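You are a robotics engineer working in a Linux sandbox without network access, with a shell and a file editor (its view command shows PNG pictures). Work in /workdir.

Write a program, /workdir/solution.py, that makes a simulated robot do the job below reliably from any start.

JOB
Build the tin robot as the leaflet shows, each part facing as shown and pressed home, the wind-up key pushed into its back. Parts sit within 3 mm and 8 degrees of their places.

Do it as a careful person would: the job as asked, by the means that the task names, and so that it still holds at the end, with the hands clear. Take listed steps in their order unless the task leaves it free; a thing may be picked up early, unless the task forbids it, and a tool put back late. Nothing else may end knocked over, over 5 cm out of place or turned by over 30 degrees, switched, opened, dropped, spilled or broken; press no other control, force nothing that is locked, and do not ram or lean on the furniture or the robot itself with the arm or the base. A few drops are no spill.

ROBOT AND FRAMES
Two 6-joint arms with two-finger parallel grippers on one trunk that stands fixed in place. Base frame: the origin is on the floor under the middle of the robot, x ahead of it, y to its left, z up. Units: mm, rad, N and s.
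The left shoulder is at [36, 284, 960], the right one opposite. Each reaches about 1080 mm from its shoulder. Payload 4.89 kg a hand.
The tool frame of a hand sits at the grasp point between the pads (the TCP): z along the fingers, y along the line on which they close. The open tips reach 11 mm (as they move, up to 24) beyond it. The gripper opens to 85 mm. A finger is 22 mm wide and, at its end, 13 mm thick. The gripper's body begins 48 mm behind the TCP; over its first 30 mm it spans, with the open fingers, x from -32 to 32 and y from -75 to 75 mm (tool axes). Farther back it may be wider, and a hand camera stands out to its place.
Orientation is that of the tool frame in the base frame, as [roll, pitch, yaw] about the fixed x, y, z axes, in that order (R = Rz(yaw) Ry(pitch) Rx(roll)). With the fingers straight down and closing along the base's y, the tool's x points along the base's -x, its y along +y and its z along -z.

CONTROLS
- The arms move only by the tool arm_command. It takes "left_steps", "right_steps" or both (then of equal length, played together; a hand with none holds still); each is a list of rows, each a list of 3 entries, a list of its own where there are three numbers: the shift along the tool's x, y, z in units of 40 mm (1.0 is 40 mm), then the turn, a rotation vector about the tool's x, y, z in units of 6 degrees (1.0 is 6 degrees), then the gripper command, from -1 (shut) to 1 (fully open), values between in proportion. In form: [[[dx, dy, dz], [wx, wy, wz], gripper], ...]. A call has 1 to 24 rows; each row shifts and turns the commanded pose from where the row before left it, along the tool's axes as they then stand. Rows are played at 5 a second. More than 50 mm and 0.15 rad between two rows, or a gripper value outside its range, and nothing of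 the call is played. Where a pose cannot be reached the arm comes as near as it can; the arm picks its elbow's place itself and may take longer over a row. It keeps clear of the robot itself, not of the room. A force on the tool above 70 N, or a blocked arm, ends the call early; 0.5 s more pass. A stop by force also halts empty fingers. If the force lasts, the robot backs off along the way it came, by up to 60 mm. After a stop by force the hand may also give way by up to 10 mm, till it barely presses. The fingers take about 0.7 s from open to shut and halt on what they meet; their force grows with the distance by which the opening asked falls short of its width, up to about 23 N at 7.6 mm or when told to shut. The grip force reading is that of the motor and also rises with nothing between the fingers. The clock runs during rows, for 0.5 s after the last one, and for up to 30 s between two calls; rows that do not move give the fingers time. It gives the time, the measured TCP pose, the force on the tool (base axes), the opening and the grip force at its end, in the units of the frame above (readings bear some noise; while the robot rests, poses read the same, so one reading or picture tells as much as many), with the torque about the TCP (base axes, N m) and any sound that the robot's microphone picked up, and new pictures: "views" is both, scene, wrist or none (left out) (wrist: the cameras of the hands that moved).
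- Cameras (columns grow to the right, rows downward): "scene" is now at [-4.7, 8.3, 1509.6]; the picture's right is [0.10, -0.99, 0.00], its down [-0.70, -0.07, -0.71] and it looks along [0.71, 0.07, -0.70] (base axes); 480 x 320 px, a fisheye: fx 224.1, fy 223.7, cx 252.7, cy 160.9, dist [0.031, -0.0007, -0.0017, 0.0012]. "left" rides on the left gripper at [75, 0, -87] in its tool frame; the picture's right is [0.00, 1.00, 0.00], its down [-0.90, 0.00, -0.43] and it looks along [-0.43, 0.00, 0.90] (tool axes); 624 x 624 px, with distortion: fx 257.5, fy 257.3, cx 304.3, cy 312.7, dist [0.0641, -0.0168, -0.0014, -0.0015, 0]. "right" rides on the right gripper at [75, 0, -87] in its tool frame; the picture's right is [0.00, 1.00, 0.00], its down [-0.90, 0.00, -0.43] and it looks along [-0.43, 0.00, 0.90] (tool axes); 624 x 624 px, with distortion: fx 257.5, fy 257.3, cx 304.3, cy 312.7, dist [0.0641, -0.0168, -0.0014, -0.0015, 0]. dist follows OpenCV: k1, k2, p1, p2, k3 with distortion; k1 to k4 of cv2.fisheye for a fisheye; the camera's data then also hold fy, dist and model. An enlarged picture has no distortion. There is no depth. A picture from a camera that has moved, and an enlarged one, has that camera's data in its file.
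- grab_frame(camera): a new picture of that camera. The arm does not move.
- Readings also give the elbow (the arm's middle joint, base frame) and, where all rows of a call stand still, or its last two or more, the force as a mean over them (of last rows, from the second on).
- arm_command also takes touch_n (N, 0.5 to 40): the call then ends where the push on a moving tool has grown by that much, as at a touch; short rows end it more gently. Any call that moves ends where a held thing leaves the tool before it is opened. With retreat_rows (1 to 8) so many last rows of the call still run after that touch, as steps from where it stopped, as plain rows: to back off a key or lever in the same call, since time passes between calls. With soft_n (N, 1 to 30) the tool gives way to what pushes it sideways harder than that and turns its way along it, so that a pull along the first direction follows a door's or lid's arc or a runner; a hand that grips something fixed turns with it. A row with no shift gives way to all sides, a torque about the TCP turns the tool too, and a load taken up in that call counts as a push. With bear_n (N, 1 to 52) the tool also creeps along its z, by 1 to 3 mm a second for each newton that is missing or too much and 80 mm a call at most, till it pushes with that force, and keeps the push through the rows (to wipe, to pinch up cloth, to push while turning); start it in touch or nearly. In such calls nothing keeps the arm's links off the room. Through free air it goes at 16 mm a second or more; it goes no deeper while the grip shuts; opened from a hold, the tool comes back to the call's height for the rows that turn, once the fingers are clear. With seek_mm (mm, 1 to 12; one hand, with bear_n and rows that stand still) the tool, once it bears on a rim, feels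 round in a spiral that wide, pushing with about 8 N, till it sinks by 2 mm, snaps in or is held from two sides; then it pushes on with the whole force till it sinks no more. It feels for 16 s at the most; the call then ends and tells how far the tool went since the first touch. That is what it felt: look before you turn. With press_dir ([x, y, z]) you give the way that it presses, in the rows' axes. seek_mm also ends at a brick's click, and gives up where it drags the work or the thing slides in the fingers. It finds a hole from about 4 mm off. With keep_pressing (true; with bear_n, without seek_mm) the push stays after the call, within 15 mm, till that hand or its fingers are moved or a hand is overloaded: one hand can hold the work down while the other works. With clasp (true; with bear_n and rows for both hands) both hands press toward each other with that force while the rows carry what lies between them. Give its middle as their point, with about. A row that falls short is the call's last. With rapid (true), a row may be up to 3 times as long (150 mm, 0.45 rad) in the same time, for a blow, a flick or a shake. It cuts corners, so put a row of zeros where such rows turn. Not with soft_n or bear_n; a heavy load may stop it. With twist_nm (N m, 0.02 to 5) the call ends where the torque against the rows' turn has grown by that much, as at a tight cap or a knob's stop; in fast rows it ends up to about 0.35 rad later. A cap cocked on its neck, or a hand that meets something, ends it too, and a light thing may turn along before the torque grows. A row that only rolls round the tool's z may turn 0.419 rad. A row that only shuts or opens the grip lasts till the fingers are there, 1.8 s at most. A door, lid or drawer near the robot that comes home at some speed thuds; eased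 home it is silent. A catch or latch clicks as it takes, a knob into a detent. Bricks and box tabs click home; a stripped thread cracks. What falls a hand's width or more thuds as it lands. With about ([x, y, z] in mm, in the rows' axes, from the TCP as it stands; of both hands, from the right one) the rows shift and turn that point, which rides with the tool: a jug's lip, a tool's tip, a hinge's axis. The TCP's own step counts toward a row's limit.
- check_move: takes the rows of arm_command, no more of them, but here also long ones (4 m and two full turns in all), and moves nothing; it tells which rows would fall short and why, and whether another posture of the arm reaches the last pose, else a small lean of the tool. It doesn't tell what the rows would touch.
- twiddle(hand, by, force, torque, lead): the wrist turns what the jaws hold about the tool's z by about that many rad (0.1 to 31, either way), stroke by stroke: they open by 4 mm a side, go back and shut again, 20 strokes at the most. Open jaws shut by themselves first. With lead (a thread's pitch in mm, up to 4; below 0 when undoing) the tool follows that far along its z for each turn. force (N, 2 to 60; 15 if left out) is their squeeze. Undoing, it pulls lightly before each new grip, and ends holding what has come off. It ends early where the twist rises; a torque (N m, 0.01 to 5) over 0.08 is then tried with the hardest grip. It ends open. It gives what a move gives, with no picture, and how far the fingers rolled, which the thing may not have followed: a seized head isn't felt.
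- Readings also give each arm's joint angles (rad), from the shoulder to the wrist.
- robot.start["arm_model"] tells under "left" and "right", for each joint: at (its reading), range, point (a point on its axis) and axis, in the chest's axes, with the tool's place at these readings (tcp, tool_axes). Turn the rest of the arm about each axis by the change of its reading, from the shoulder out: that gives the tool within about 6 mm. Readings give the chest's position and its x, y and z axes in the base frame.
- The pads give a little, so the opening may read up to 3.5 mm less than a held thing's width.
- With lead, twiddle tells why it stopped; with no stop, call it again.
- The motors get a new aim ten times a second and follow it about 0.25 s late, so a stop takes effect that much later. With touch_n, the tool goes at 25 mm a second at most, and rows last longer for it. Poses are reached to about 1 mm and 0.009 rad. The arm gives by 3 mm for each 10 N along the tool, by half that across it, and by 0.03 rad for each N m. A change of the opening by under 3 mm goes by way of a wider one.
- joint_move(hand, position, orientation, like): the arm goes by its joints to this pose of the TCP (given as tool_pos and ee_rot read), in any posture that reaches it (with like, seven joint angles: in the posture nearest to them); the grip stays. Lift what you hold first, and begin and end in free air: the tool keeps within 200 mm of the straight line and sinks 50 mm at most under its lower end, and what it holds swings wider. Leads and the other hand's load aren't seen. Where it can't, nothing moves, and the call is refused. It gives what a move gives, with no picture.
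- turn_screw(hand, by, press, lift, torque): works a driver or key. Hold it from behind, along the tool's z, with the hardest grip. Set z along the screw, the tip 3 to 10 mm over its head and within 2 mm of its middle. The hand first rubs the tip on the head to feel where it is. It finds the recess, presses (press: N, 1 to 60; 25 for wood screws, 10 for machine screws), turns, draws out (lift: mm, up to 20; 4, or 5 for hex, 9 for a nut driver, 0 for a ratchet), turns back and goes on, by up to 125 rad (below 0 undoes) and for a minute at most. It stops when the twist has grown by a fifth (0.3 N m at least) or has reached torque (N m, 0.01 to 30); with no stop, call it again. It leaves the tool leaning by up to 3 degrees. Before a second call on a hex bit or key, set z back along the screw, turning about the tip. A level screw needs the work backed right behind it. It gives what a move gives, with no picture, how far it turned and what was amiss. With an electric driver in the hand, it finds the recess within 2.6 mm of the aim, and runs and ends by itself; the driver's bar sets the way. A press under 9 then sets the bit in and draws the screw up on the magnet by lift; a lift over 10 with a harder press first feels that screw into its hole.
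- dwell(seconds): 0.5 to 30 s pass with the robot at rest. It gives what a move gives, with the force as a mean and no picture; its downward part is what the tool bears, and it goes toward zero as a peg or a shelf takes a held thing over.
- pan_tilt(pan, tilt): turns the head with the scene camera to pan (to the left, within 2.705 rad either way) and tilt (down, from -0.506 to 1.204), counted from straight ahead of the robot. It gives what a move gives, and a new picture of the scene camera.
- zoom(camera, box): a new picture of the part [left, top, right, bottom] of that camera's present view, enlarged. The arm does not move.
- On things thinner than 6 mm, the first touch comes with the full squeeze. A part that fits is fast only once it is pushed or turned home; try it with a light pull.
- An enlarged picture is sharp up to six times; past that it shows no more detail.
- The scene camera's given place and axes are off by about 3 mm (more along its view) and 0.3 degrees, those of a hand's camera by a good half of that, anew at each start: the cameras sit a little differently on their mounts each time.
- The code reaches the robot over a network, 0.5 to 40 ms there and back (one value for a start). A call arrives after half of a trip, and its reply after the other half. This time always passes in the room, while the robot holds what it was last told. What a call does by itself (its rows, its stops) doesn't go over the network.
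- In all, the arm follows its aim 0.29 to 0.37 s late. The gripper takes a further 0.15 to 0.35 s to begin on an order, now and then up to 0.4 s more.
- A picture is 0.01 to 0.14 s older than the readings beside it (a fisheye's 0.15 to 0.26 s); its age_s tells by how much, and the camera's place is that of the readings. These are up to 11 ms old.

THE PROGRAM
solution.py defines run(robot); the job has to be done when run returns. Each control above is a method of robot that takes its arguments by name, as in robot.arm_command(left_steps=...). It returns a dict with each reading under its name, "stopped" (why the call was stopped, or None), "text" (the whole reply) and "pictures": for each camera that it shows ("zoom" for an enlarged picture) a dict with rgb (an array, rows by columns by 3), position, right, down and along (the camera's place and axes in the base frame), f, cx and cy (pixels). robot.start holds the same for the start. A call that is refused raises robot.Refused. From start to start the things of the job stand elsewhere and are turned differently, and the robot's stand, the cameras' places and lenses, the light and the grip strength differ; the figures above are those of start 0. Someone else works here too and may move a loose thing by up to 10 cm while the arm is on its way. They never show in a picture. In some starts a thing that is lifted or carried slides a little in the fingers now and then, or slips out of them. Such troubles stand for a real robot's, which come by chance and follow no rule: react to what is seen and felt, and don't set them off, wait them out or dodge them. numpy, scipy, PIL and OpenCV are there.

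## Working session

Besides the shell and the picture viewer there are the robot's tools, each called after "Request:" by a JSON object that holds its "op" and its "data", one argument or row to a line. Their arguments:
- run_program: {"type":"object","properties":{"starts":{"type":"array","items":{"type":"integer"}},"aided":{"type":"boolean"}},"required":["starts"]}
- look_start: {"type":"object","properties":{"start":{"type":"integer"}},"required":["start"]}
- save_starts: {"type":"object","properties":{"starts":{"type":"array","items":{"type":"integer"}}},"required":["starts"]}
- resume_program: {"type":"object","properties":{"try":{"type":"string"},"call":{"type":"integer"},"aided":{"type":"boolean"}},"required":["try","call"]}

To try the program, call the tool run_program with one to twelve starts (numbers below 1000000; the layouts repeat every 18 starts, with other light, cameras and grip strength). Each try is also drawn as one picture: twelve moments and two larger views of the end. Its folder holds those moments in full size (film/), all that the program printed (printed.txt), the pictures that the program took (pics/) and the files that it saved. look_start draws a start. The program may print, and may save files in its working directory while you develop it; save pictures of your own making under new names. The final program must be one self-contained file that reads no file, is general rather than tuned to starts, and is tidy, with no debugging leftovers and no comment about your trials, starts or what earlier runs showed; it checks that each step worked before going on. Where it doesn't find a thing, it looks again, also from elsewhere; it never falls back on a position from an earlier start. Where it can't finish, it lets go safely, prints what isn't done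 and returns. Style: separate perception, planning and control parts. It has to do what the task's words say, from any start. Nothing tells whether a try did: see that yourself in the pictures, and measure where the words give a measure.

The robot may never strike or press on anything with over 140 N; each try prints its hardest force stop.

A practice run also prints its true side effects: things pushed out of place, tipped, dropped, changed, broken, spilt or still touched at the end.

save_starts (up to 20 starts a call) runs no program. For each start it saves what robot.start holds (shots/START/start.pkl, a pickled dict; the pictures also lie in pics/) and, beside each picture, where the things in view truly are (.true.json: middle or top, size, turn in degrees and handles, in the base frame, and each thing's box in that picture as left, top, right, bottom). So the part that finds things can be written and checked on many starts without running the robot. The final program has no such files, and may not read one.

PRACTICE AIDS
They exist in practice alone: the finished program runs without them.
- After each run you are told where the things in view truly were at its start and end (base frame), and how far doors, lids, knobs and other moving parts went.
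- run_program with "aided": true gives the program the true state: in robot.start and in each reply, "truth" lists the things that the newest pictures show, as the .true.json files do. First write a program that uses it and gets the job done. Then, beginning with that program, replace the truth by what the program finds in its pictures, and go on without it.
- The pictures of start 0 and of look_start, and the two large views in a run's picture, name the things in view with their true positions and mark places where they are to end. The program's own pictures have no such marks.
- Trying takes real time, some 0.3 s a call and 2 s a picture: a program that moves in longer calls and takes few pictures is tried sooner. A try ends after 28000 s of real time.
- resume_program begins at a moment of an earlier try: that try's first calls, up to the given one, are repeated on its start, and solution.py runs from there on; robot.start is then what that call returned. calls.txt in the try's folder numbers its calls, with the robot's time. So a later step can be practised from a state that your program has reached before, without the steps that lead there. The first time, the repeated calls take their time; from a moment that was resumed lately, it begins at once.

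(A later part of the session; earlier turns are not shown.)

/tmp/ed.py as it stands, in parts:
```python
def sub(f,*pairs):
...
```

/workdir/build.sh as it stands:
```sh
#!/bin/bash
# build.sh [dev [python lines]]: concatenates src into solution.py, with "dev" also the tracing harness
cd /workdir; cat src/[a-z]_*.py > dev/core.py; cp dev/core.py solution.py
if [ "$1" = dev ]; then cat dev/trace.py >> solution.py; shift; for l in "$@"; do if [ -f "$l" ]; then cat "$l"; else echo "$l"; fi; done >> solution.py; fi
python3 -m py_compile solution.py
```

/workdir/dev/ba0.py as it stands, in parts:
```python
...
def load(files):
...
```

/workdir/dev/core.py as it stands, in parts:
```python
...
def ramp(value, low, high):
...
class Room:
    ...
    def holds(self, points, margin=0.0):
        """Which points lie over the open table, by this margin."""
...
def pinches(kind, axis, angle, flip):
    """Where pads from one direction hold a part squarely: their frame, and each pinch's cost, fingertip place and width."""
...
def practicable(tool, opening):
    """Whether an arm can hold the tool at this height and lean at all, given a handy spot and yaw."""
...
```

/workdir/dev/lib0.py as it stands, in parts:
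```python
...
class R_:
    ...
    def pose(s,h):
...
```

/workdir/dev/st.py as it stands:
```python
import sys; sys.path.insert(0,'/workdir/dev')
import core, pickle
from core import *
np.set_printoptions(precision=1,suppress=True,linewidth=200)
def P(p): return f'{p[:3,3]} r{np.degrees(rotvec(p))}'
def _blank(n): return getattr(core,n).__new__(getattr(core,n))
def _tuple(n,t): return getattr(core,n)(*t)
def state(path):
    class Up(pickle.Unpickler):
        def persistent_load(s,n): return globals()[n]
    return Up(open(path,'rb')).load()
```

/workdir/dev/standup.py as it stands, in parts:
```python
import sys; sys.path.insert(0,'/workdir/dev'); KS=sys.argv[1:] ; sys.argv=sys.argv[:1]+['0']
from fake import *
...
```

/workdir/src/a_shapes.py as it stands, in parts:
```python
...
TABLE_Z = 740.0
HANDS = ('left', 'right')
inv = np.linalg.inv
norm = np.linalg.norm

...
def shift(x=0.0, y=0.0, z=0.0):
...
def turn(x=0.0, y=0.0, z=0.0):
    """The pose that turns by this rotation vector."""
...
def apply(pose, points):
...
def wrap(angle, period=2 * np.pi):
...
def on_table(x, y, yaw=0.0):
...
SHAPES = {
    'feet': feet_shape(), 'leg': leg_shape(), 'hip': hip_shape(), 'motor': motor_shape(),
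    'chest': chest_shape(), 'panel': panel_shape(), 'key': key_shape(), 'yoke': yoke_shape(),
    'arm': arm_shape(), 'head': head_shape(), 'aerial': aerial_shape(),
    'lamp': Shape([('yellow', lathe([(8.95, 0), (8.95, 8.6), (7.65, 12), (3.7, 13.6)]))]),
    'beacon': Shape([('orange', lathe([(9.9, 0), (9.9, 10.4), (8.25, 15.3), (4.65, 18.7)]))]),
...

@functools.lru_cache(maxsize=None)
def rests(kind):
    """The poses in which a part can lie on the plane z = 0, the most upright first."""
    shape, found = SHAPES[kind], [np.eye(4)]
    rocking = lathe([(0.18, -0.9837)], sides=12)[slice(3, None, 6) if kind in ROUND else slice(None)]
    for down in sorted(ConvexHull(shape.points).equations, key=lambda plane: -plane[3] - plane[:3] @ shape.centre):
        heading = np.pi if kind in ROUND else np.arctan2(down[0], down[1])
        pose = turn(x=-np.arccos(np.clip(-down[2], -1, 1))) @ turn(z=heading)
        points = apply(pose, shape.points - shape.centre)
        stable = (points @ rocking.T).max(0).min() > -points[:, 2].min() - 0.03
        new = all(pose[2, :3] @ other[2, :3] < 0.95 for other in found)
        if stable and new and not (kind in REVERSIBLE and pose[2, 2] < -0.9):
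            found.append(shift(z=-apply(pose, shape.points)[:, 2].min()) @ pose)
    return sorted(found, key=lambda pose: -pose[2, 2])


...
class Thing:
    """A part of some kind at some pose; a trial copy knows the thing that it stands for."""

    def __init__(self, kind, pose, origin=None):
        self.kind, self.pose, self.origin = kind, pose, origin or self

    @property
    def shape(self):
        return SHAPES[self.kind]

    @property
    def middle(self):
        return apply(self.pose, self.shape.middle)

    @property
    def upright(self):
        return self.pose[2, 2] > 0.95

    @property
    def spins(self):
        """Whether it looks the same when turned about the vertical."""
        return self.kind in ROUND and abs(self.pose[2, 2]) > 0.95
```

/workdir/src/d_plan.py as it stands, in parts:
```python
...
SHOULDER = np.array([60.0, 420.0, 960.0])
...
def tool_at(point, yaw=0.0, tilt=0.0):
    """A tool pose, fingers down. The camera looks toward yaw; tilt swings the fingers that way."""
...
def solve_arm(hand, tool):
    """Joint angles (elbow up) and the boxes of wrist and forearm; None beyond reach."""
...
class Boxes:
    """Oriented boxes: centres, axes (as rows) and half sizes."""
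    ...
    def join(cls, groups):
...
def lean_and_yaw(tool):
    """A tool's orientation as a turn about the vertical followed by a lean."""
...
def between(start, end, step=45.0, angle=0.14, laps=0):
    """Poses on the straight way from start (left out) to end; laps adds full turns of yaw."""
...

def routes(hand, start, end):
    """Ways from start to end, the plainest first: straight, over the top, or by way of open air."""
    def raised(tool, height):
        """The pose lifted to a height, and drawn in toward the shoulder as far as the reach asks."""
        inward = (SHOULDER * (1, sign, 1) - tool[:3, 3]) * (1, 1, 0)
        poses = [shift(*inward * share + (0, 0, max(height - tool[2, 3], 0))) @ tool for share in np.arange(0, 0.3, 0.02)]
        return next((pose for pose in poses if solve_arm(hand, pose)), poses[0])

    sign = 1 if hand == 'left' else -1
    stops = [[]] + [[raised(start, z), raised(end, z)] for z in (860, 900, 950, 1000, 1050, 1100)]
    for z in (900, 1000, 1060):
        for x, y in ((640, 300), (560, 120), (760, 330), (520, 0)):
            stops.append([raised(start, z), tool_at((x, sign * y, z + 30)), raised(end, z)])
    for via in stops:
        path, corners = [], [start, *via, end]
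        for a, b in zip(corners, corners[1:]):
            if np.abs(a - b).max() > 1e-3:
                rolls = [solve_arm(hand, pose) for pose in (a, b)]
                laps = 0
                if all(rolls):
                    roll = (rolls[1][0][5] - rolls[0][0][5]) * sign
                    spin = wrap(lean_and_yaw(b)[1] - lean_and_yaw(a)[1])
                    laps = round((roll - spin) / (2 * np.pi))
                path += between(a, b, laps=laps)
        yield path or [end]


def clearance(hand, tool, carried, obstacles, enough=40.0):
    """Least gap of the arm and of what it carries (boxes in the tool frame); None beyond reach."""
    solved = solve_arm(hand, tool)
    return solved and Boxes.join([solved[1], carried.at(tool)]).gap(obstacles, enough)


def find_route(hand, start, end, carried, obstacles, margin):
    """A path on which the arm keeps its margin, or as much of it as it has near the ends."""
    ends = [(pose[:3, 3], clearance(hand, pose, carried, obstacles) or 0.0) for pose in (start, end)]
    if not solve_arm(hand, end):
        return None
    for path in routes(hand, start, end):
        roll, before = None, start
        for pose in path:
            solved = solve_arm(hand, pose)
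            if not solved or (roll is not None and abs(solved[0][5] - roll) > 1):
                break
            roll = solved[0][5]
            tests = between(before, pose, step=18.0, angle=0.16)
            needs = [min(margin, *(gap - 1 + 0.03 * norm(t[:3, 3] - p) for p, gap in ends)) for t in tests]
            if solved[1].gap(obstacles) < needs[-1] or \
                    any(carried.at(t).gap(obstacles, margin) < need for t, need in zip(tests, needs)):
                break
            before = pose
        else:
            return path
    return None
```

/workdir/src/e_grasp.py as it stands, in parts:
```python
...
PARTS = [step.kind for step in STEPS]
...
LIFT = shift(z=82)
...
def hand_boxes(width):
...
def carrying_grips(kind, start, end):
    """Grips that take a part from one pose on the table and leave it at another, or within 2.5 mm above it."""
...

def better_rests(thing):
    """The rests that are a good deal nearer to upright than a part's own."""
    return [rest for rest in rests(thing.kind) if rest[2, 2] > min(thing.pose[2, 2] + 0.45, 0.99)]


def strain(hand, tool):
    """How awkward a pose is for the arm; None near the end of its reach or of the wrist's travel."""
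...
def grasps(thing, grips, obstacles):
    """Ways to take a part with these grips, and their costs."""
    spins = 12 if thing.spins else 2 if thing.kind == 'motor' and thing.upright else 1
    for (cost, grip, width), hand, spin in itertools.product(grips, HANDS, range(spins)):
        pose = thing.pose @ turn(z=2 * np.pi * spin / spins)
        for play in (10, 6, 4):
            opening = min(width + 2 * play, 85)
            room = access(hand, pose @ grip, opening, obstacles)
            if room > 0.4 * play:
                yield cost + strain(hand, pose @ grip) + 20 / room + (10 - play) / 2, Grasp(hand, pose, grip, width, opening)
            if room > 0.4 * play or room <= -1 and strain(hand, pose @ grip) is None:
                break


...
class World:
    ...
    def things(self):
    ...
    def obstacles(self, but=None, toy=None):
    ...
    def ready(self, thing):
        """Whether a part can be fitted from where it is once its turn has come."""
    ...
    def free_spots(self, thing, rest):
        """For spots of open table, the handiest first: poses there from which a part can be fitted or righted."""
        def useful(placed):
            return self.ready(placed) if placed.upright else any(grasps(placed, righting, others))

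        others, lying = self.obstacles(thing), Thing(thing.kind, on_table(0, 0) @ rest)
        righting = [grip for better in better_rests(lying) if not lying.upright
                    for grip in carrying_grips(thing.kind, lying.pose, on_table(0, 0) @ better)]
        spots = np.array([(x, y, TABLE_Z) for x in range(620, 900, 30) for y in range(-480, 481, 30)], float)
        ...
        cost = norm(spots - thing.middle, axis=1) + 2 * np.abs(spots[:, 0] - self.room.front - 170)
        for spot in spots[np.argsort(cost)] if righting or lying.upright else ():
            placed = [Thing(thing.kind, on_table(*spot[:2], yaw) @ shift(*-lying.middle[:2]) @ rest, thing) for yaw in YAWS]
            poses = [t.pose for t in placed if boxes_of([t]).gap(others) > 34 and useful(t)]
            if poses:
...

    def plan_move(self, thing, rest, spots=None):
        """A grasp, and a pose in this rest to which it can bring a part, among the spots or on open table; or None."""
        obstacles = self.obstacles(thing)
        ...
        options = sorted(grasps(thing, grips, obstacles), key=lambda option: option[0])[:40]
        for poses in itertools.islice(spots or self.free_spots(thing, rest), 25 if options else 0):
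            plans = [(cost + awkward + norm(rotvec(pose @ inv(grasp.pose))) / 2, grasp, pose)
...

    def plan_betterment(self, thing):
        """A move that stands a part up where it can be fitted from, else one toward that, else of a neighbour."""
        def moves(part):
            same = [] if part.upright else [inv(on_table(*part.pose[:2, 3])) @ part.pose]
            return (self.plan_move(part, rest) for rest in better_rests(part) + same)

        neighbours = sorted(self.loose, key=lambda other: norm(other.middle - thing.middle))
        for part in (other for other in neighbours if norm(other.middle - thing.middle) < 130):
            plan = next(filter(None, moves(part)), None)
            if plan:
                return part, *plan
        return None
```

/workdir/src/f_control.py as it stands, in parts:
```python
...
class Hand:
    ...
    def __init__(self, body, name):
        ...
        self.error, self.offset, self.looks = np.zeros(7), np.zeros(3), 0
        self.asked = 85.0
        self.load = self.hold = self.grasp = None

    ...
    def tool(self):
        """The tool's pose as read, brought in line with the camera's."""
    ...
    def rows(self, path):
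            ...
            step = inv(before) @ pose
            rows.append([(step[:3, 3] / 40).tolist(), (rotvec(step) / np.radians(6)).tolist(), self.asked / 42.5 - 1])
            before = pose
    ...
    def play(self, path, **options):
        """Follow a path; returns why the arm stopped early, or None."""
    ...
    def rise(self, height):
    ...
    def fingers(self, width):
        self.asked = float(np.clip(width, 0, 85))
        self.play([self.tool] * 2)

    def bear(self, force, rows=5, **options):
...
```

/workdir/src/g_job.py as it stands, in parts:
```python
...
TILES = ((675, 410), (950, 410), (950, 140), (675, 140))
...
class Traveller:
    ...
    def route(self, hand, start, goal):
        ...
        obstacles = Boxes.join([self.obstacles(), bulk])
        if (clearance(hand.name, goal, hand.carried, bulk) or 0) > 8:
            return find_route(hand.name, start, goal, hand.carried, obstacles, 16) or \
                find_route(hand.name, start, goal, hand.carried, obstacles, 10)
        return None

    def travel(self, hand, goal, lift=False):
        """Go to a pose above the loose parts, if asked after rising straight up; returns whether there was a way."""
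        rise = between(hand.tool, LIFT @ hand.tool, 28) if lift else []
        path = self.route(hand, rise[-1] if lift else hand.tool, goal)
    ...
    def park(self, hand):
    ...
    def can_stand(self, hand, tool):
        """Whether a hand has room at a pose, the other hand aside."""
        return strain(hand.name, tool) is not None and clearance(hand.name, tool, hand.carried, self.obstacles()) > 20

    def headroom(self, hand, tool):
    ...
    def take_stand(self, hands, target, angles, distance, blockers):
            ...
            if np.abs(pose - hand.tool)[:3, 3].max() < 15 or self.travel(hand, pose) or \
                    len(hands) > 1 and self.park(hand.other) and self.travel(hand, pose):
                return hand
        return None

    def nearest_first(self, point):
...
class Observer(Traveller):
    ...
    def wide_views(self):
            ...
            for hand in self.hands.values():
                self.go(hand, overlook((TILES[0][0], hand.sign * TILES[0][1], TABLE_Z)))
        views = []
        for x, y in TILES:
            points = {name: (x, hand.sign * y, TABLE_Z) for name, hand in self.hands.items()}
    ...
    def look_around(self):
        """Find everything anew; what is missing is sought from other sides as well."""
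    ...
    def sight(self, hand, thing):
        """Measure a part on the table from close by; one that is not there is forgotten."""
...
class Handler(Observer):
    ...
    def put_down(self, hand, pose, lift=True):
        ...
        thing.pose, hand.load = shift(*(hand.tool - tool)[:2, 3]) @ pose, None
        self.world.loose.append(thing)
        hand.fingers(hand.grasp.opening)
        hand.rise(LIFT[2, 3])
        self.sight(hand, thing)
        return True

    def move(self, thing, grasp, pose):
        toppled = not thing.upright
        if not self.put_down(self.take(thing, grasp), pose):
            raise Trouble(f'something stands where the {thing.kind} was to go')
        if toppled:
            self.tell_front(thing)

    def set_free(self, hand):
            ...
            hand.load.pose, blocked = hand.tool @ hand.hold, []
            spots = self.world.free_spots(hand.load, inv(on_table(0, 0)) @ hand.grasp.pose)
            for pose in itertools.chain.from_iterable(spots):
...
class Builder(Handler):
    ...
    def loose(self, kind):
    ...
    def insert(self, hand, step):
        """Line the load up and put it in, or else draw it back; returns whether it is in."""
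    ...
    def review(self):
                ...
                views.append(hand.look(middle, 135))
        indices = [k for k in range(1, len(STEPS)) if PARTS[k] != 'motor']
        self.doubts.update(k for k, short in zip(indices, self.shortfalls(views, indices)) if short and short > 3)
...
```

Request:
{"op": "run_program", "data": {
  "starts": [1,2,3,4]
}}

```text
start 1: the program ran to its end; ended at 876 s after 391 calls; force stops 0; side effects: none; picture: runs/027_start1/film.png
truly, at the start (base frame, mm): robot foot unit middle [622.0, 63.0, 781.0], turned -31.0 degrees; ribbed leg middle [793.0, 254.0, 767.0], turned -172.0 degrees; ribbed leg middle [927.0, -250.0, 767.0], turned 156.0 degrees; clockwork motor middle [868.0, -473.0, 762.0], turned 150.0 degrees; dial panel middle [939.0, -122.0, 761.0], turned 79.0 degrees; wind-up key middle [668.0, -223.0, 747.0], turned -16.0 degrees; neck collar middle [656.0, -39.0, 744.0], turned 80.0 degrees; toe lamp middle [694.0, -88.0, 747.0], turned -74.0 degrees; toe lamp middle [735.0, -148.0, 747.0], turned 42.0 degrees; hip block middle [666.0, 238.0, 752.0], turned -47.0 degrees; chest shell middle [615.0, 357.0, 771.0], turned 133.0 degrees; shoulder yoke middle [837.0, 94.0, 765.0], turned -101.0 degrees; claw arm middle [878.0, 267.0, 752.0], turned 91.0 degrees; claw arm middle [658.0, -324.0, 752.0], turned -1.0 degrees; robot head middle [787.0, -84.0, 761.0], turned 111.0 degrees; head beacon middle [611.0, -406.0, 749.0], turned 25.0 degrees
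truly, at the end (base frame, mm): robot foot unit middle [680.0, 60.0, 781.0], turned -89.0 degrees; ribbed leg middle [686.0, 82.0, 783.0], turned 102.0 degrees; ribbed leg middle [686.0, 38.0, 783.0], turned -100.0 degrees; dial panel middle [653.0, 60.0, 859.0], turned -90.0 degrees; wind-up key middle [712.0, 60.0, 855.0], turned -89.0 degrees; neck collar middle [686.0, 60.0, 901.0], turned 153.0 degrees; toe lamp middle [655.0, 82.0, 763.0], turned -38.0 degrees; toe lamp middle [655.0, 38.0, 763.0], turned 20.0 degrees; hip block middle [685.0, 60.0, 822.0], turned -90.0 degrees; chest shell middle [683.0, 60.0, 857.0], turned -90.0 degrees; shoulder yoke middle [686.0, 60.0, 892.0], turned -90.0 degrees; claw arm middle [660.0, 8.0, 884.0], turned -90.0 degrees; claw arm middle [660.0, 112.0, 884.0], turned -89.0 degrees; robot head middle [686.0, 60.0, 927.0], turned -90.0 degrees; head beacon middle [686.0, 60.0, 951.0], turned 118.0 degrees; aerial middle [686.0, 41.0, 960.0], turned 94.0 degrees
Trouble: the leg slipped.
Trouble: the arm slipped.
Not fitted: nothing.
Fitted, but not known to be home: nothing.
parts 18 time 876.4 calls 391 cpu 207

start 2: the program ran to its end; ended at 928 s after 419 calls; force stops 0; side effects: none; picture: runs/027_start2/film.png
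truly, at the start (base frame, mm): robot foot unit middle [896.0, -233.0, 781.0], turned -20.0 degrees; ribbed leg middle [751.0, -288.0, 767.0], turned 125.0 degrees; ribbed leg middle [766.0, -129.0, 767.0], turned -84.0 degrees; clockwork motor middle [699.0, -78.0, 762.0], turned -96.0 degrees; dial panel middle [1012.0, -387.0, 761.0], turned 152.0 degrees; wind-up key middle [846.0, -121.0, 747.0], turned -176.0 degrees; neck collar middle [878.0, 85.0, 744.0], turned 121.0 degrees; toe lamp middle [965.0, 119.0, 747.0], turned 170.0 degrees; toe lamp middle [820.0, -454.0, 747.0], turned -40.0 degrees; hip block middle [701.0, 81.0, 752.0], turned 120.0 degrees; chest shell middle [802.0, 211.0, 771.0], turned 102.0 degrees; shoulder yoke middle [980.0, -96.0, 765.0], turned -89.0 degrees; claw arm middle [965.0, 223.0, 752.0], turned 136.0 degrees; claw arm middle [732.0, -349.0, 752.0], turned 81.0 degrees; robot head middle [849.0, -12.0, 761.0], turned 169.0 degrees; head beacon middle [758.0, -184.0, 749.0], turned -63.0 degrees
truly, at the end (base frame, mm): robot foot unit middle [730.0, 59.0, 781.0], turned -89.0 degrees; ribbed leg middle [736.0, 81.0, 783.0], turned -143.0 degrees; ribbed leg middle [736.0, 37.0, 783.0], turned 2.0 degrees; clockwork motor middle [735.0, 60.0, 848.0], turned -89.0 degrees; dial panel middle [703.0, 59.0, 859.0], turned -89.0 degrees; wind-up key middle [762.0, 60.0, 855.0], turned -91.0 degrees; neck collar middle [736.0, 60.0, 901.0], turned 61.0 degrees; toe lamp middle [705.0, 37.0, 763.0], turned 175.0 degrees; toe lamp middle [705.0, 81.0, 763.0], turned -38.0 degrees; hip block middle [734.0, 59.0, 822.0], turned -89.0 degrees; chest shell middle [733.0, 59.0, 857.0], turned -89.0 degrees; shoulder yoke middle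 [736.0, 59.0, 892.0], turned -89.0 degrees; claw arm middle [709.0, 111.0, 884.0], turned -90.0 degrees; claw arm middle [711.0, 7.0, 884.0], turned -89.0 degrees; robot head middle [736.0, 59.0, 927.0], turned -89.0 degrees; head beacon middle [736.0, 59.0, 951.0], turned 66.0 degrees
Trouble: the arm slipped.
Not fitted: nothing.
Fitted, but not known to be home: collar.
parts 18 time 928.4 calls 419 cpu 195

start 3: the program ran to its end; ended at 1315 s after 612 calls; force stops 0; side effects: none; picture: runs/027_start3/film.png
truly, at the start (base frame, mm): robot foot unit middle [826.0, 58.0, 781.0], turned -175.0 degrees; ribbed leg middle [713.0, 500.0, 767.0], turned 170.0 degrees; ribbed leg middle [966.0, -239.0, 767.0], turned 0.0 degrees; clockwork motor middle [762.0, -152.0, 762.0], turned -35.0 degrees; dial panel middle [690.0, -149.0, 761.0], turned -87.0 degrees; wind-up key middle [710.0, -290.0, 747.0], turned -26.0 degrees; neck collar middle [780.0, 179.0, 744.0], turned -61.0 degrees; toe lamp middle [878.0, -62.0, 747.0], turned -45.0 degrees; toe lamp middle [780.0, 127.0, 747.0], turned 156.0 degrees; hip block middle [768.0, 309.0, 752.0], turned -171.0 degrees; chest shell middle [897.0, 201.0, 771.0], turned 9.0 degrees; shoulder yoke middle [705.0, 65.0, 765.0], turned -77.0 degrees; claw arm middle [874.0, 451.0, 752.0], turned -76.0 degrees; claw arm middle [951.0, -109.0, 752.0], turned -149.0 degrees; robot head middle [796.0, -60.0, 761.0], turned -179.0 degrees; aerial middle [958.0, 303.0, 758.0], turned -57.0 degrees
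truly, at the end (base frame, mm): robot foot unit middle [729.0, 1.0, 781.0], turned -87.0 degrees; ribbed leg middle [734.0, 23.0, 783.0], turned 54.0 degrees; ribbed leg middle [737.0, -21.0, 783.0], turned 92.0 degrees; clockwork motor middle [762.0, -152.0, 762.0], turned -35.0 degrees; dial panel middle [690.0, -149.0, 761.0], turned -87.0 degrees; wind-up key middle [710.0, -290.0, 747.0], turned -26.0 degrees; neck collar middle [799.0, 270.0, 744.0], turned 150.0 degrees; hip block middle [774.0, 176.0, 752.0], turned -96.0 degrees; chest shell middle [897.0, 201.0, 771.0], turned 9.0 degrees; shoulder yoke middle [800.0, -359.0, 765.0], turned -180.0 degrees; claw arm middle [874.0, 451.0, 752.0], turned -76.0 degrees; claw arm middle [951.0, -109.0, 752.0], turned -149.0 degrees; robot head middle [799.0, -240.0, 761.0], turned 90.0 degrees; head beacon middle [933.0, 63.0, 749.0], turned -43.0 degrees; aerial middle [958.0, 303.0, 758.0], turned -57.0 degrees; aerial middle [830.0, -150.0, 758.0], turned 117.0 degrees
Trouble: the feet is not where it should be.
Trouble: the hip slipped.
Trouble: the hip cannot be gripped for fitting.
Trouble: the hip cannot be gripped for fitting.
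Trouble: the hip cannot be gripped for fitting.
Trouble: the hip cannot be gripped for fitting.
Trouble: the hip cannot be gripped for fitting.
Trouble: the hip cannot be gripped for fitting.
Trouble: the hip cannot be gripped for fitting.
Not fitted: hip, motor, chest, panel, key, yoke, arm, arm, collar, head, beacon, aerial, aerial.
Fitted, but not known to be home: nothing.
parts 5 time 1314.8 calls 612 cpu 274

start 4: the program ran to its end; ended at 924 s after 411 calls; force stops 0; side effects: none; picture: runs/027_start4/film.png
truly, at the start (base frame, mm): robot foot unit middle [807.0, 95.0, 781.0], turned -117.0 degrees; ribbed leg middle [646.0, 64.0, 767.0], turned 155.0 degrees; ribbed leg middle [727.0, -177.0, 767.0], turned 163.0 degrees; clockwork motor middle [921.0, -375.0, 762.0], turned 162.0 degrees; dial panel middle [806.0, -402.0, 761.0], turned 32.0 degrees; wind-up key middle [825.0, -27.0, 747.0], turned 98.0 degrees; neck collar middle [699.0, -46.0, 744.0], turned 30.0 degrees; toe lamp middle [664.0, -255.0, 747.0], turned 60.0 degrees; toe lamp middle [698.0, 65.0, 747.0], turned -120.0 degrees; hip block middle [653.0, 276.0, 752.0], turned 19.0 degrees; chest shell middle [815.0, 225.0, 771.0], turned -143.0 degrees; shoulder yoke middle [923.0, 42.0, 765.0], turned -99.0 degrees; claw arm middle [924.0, 194.0, 752.0], turned 93.0 degrees; claw arm middle [855.0, -293.0, 752.0], turned -113.0 degrees; robot head middle [618.0, -50.0, 761.0], turned 176.0 degrees; head beacon middle [898.0, -238.0, 749.0], turned 95.0 degrees
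truly, at the end (base frame, mm): robot foot unit middle [732.0, -44.0, 781.0], turned -90.0 degrees; ribbed leg middle [738.0, -22.0, 783.0], turned -143.0 degrees; ribbed leg middle [738.0, -66.0, 783.0], turned -126.0 degrees; dial panel middle [705.0, -43.0, 859.0], turned -90.0 degrees; wind-up key middle [764.0, -44.0, 855.0], turned -91.0 degrees; neck collar middle [738.0, -43.0, 901.0], turned 56.0 degrees; toe lamp middle [707.0, -22.0, 763.0], turned 69.0 degrees; toe lamp middle [707.0, -66.0, 763.0], turned -111.0 degrees; hip block middle [736.0, -44.0, 822.0], turned -90.0 degrees; chest shell middle [735.0, -44.0, 857.0], turned -90.0 degrees; shoulder yoke middle [738.0, -44.0, 892.0], turned -89.0 degrees; claw arm middle [713.0, -96.0, 884.0], turned -90.0 degrees; claw arm middle [711.0, 8.0, 884.0], turned -90.0 degrees; robot head middle [738.0, -44.0, 927.0], turned -90.0 degrees; head beacon middle [738.0, -43.0, 951.0], turned 169.0 degrees; aerial middle [738.0, -62.0, 961.0], turned 110.0 degrees
Trouble: the panel slipped.
Trouble: the fingers did not find the yoke.
Not fitted: nothing.
Fitted, but not known to be home: nothing.
parts 18 time 924.3 calls 411 cpu 211
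```

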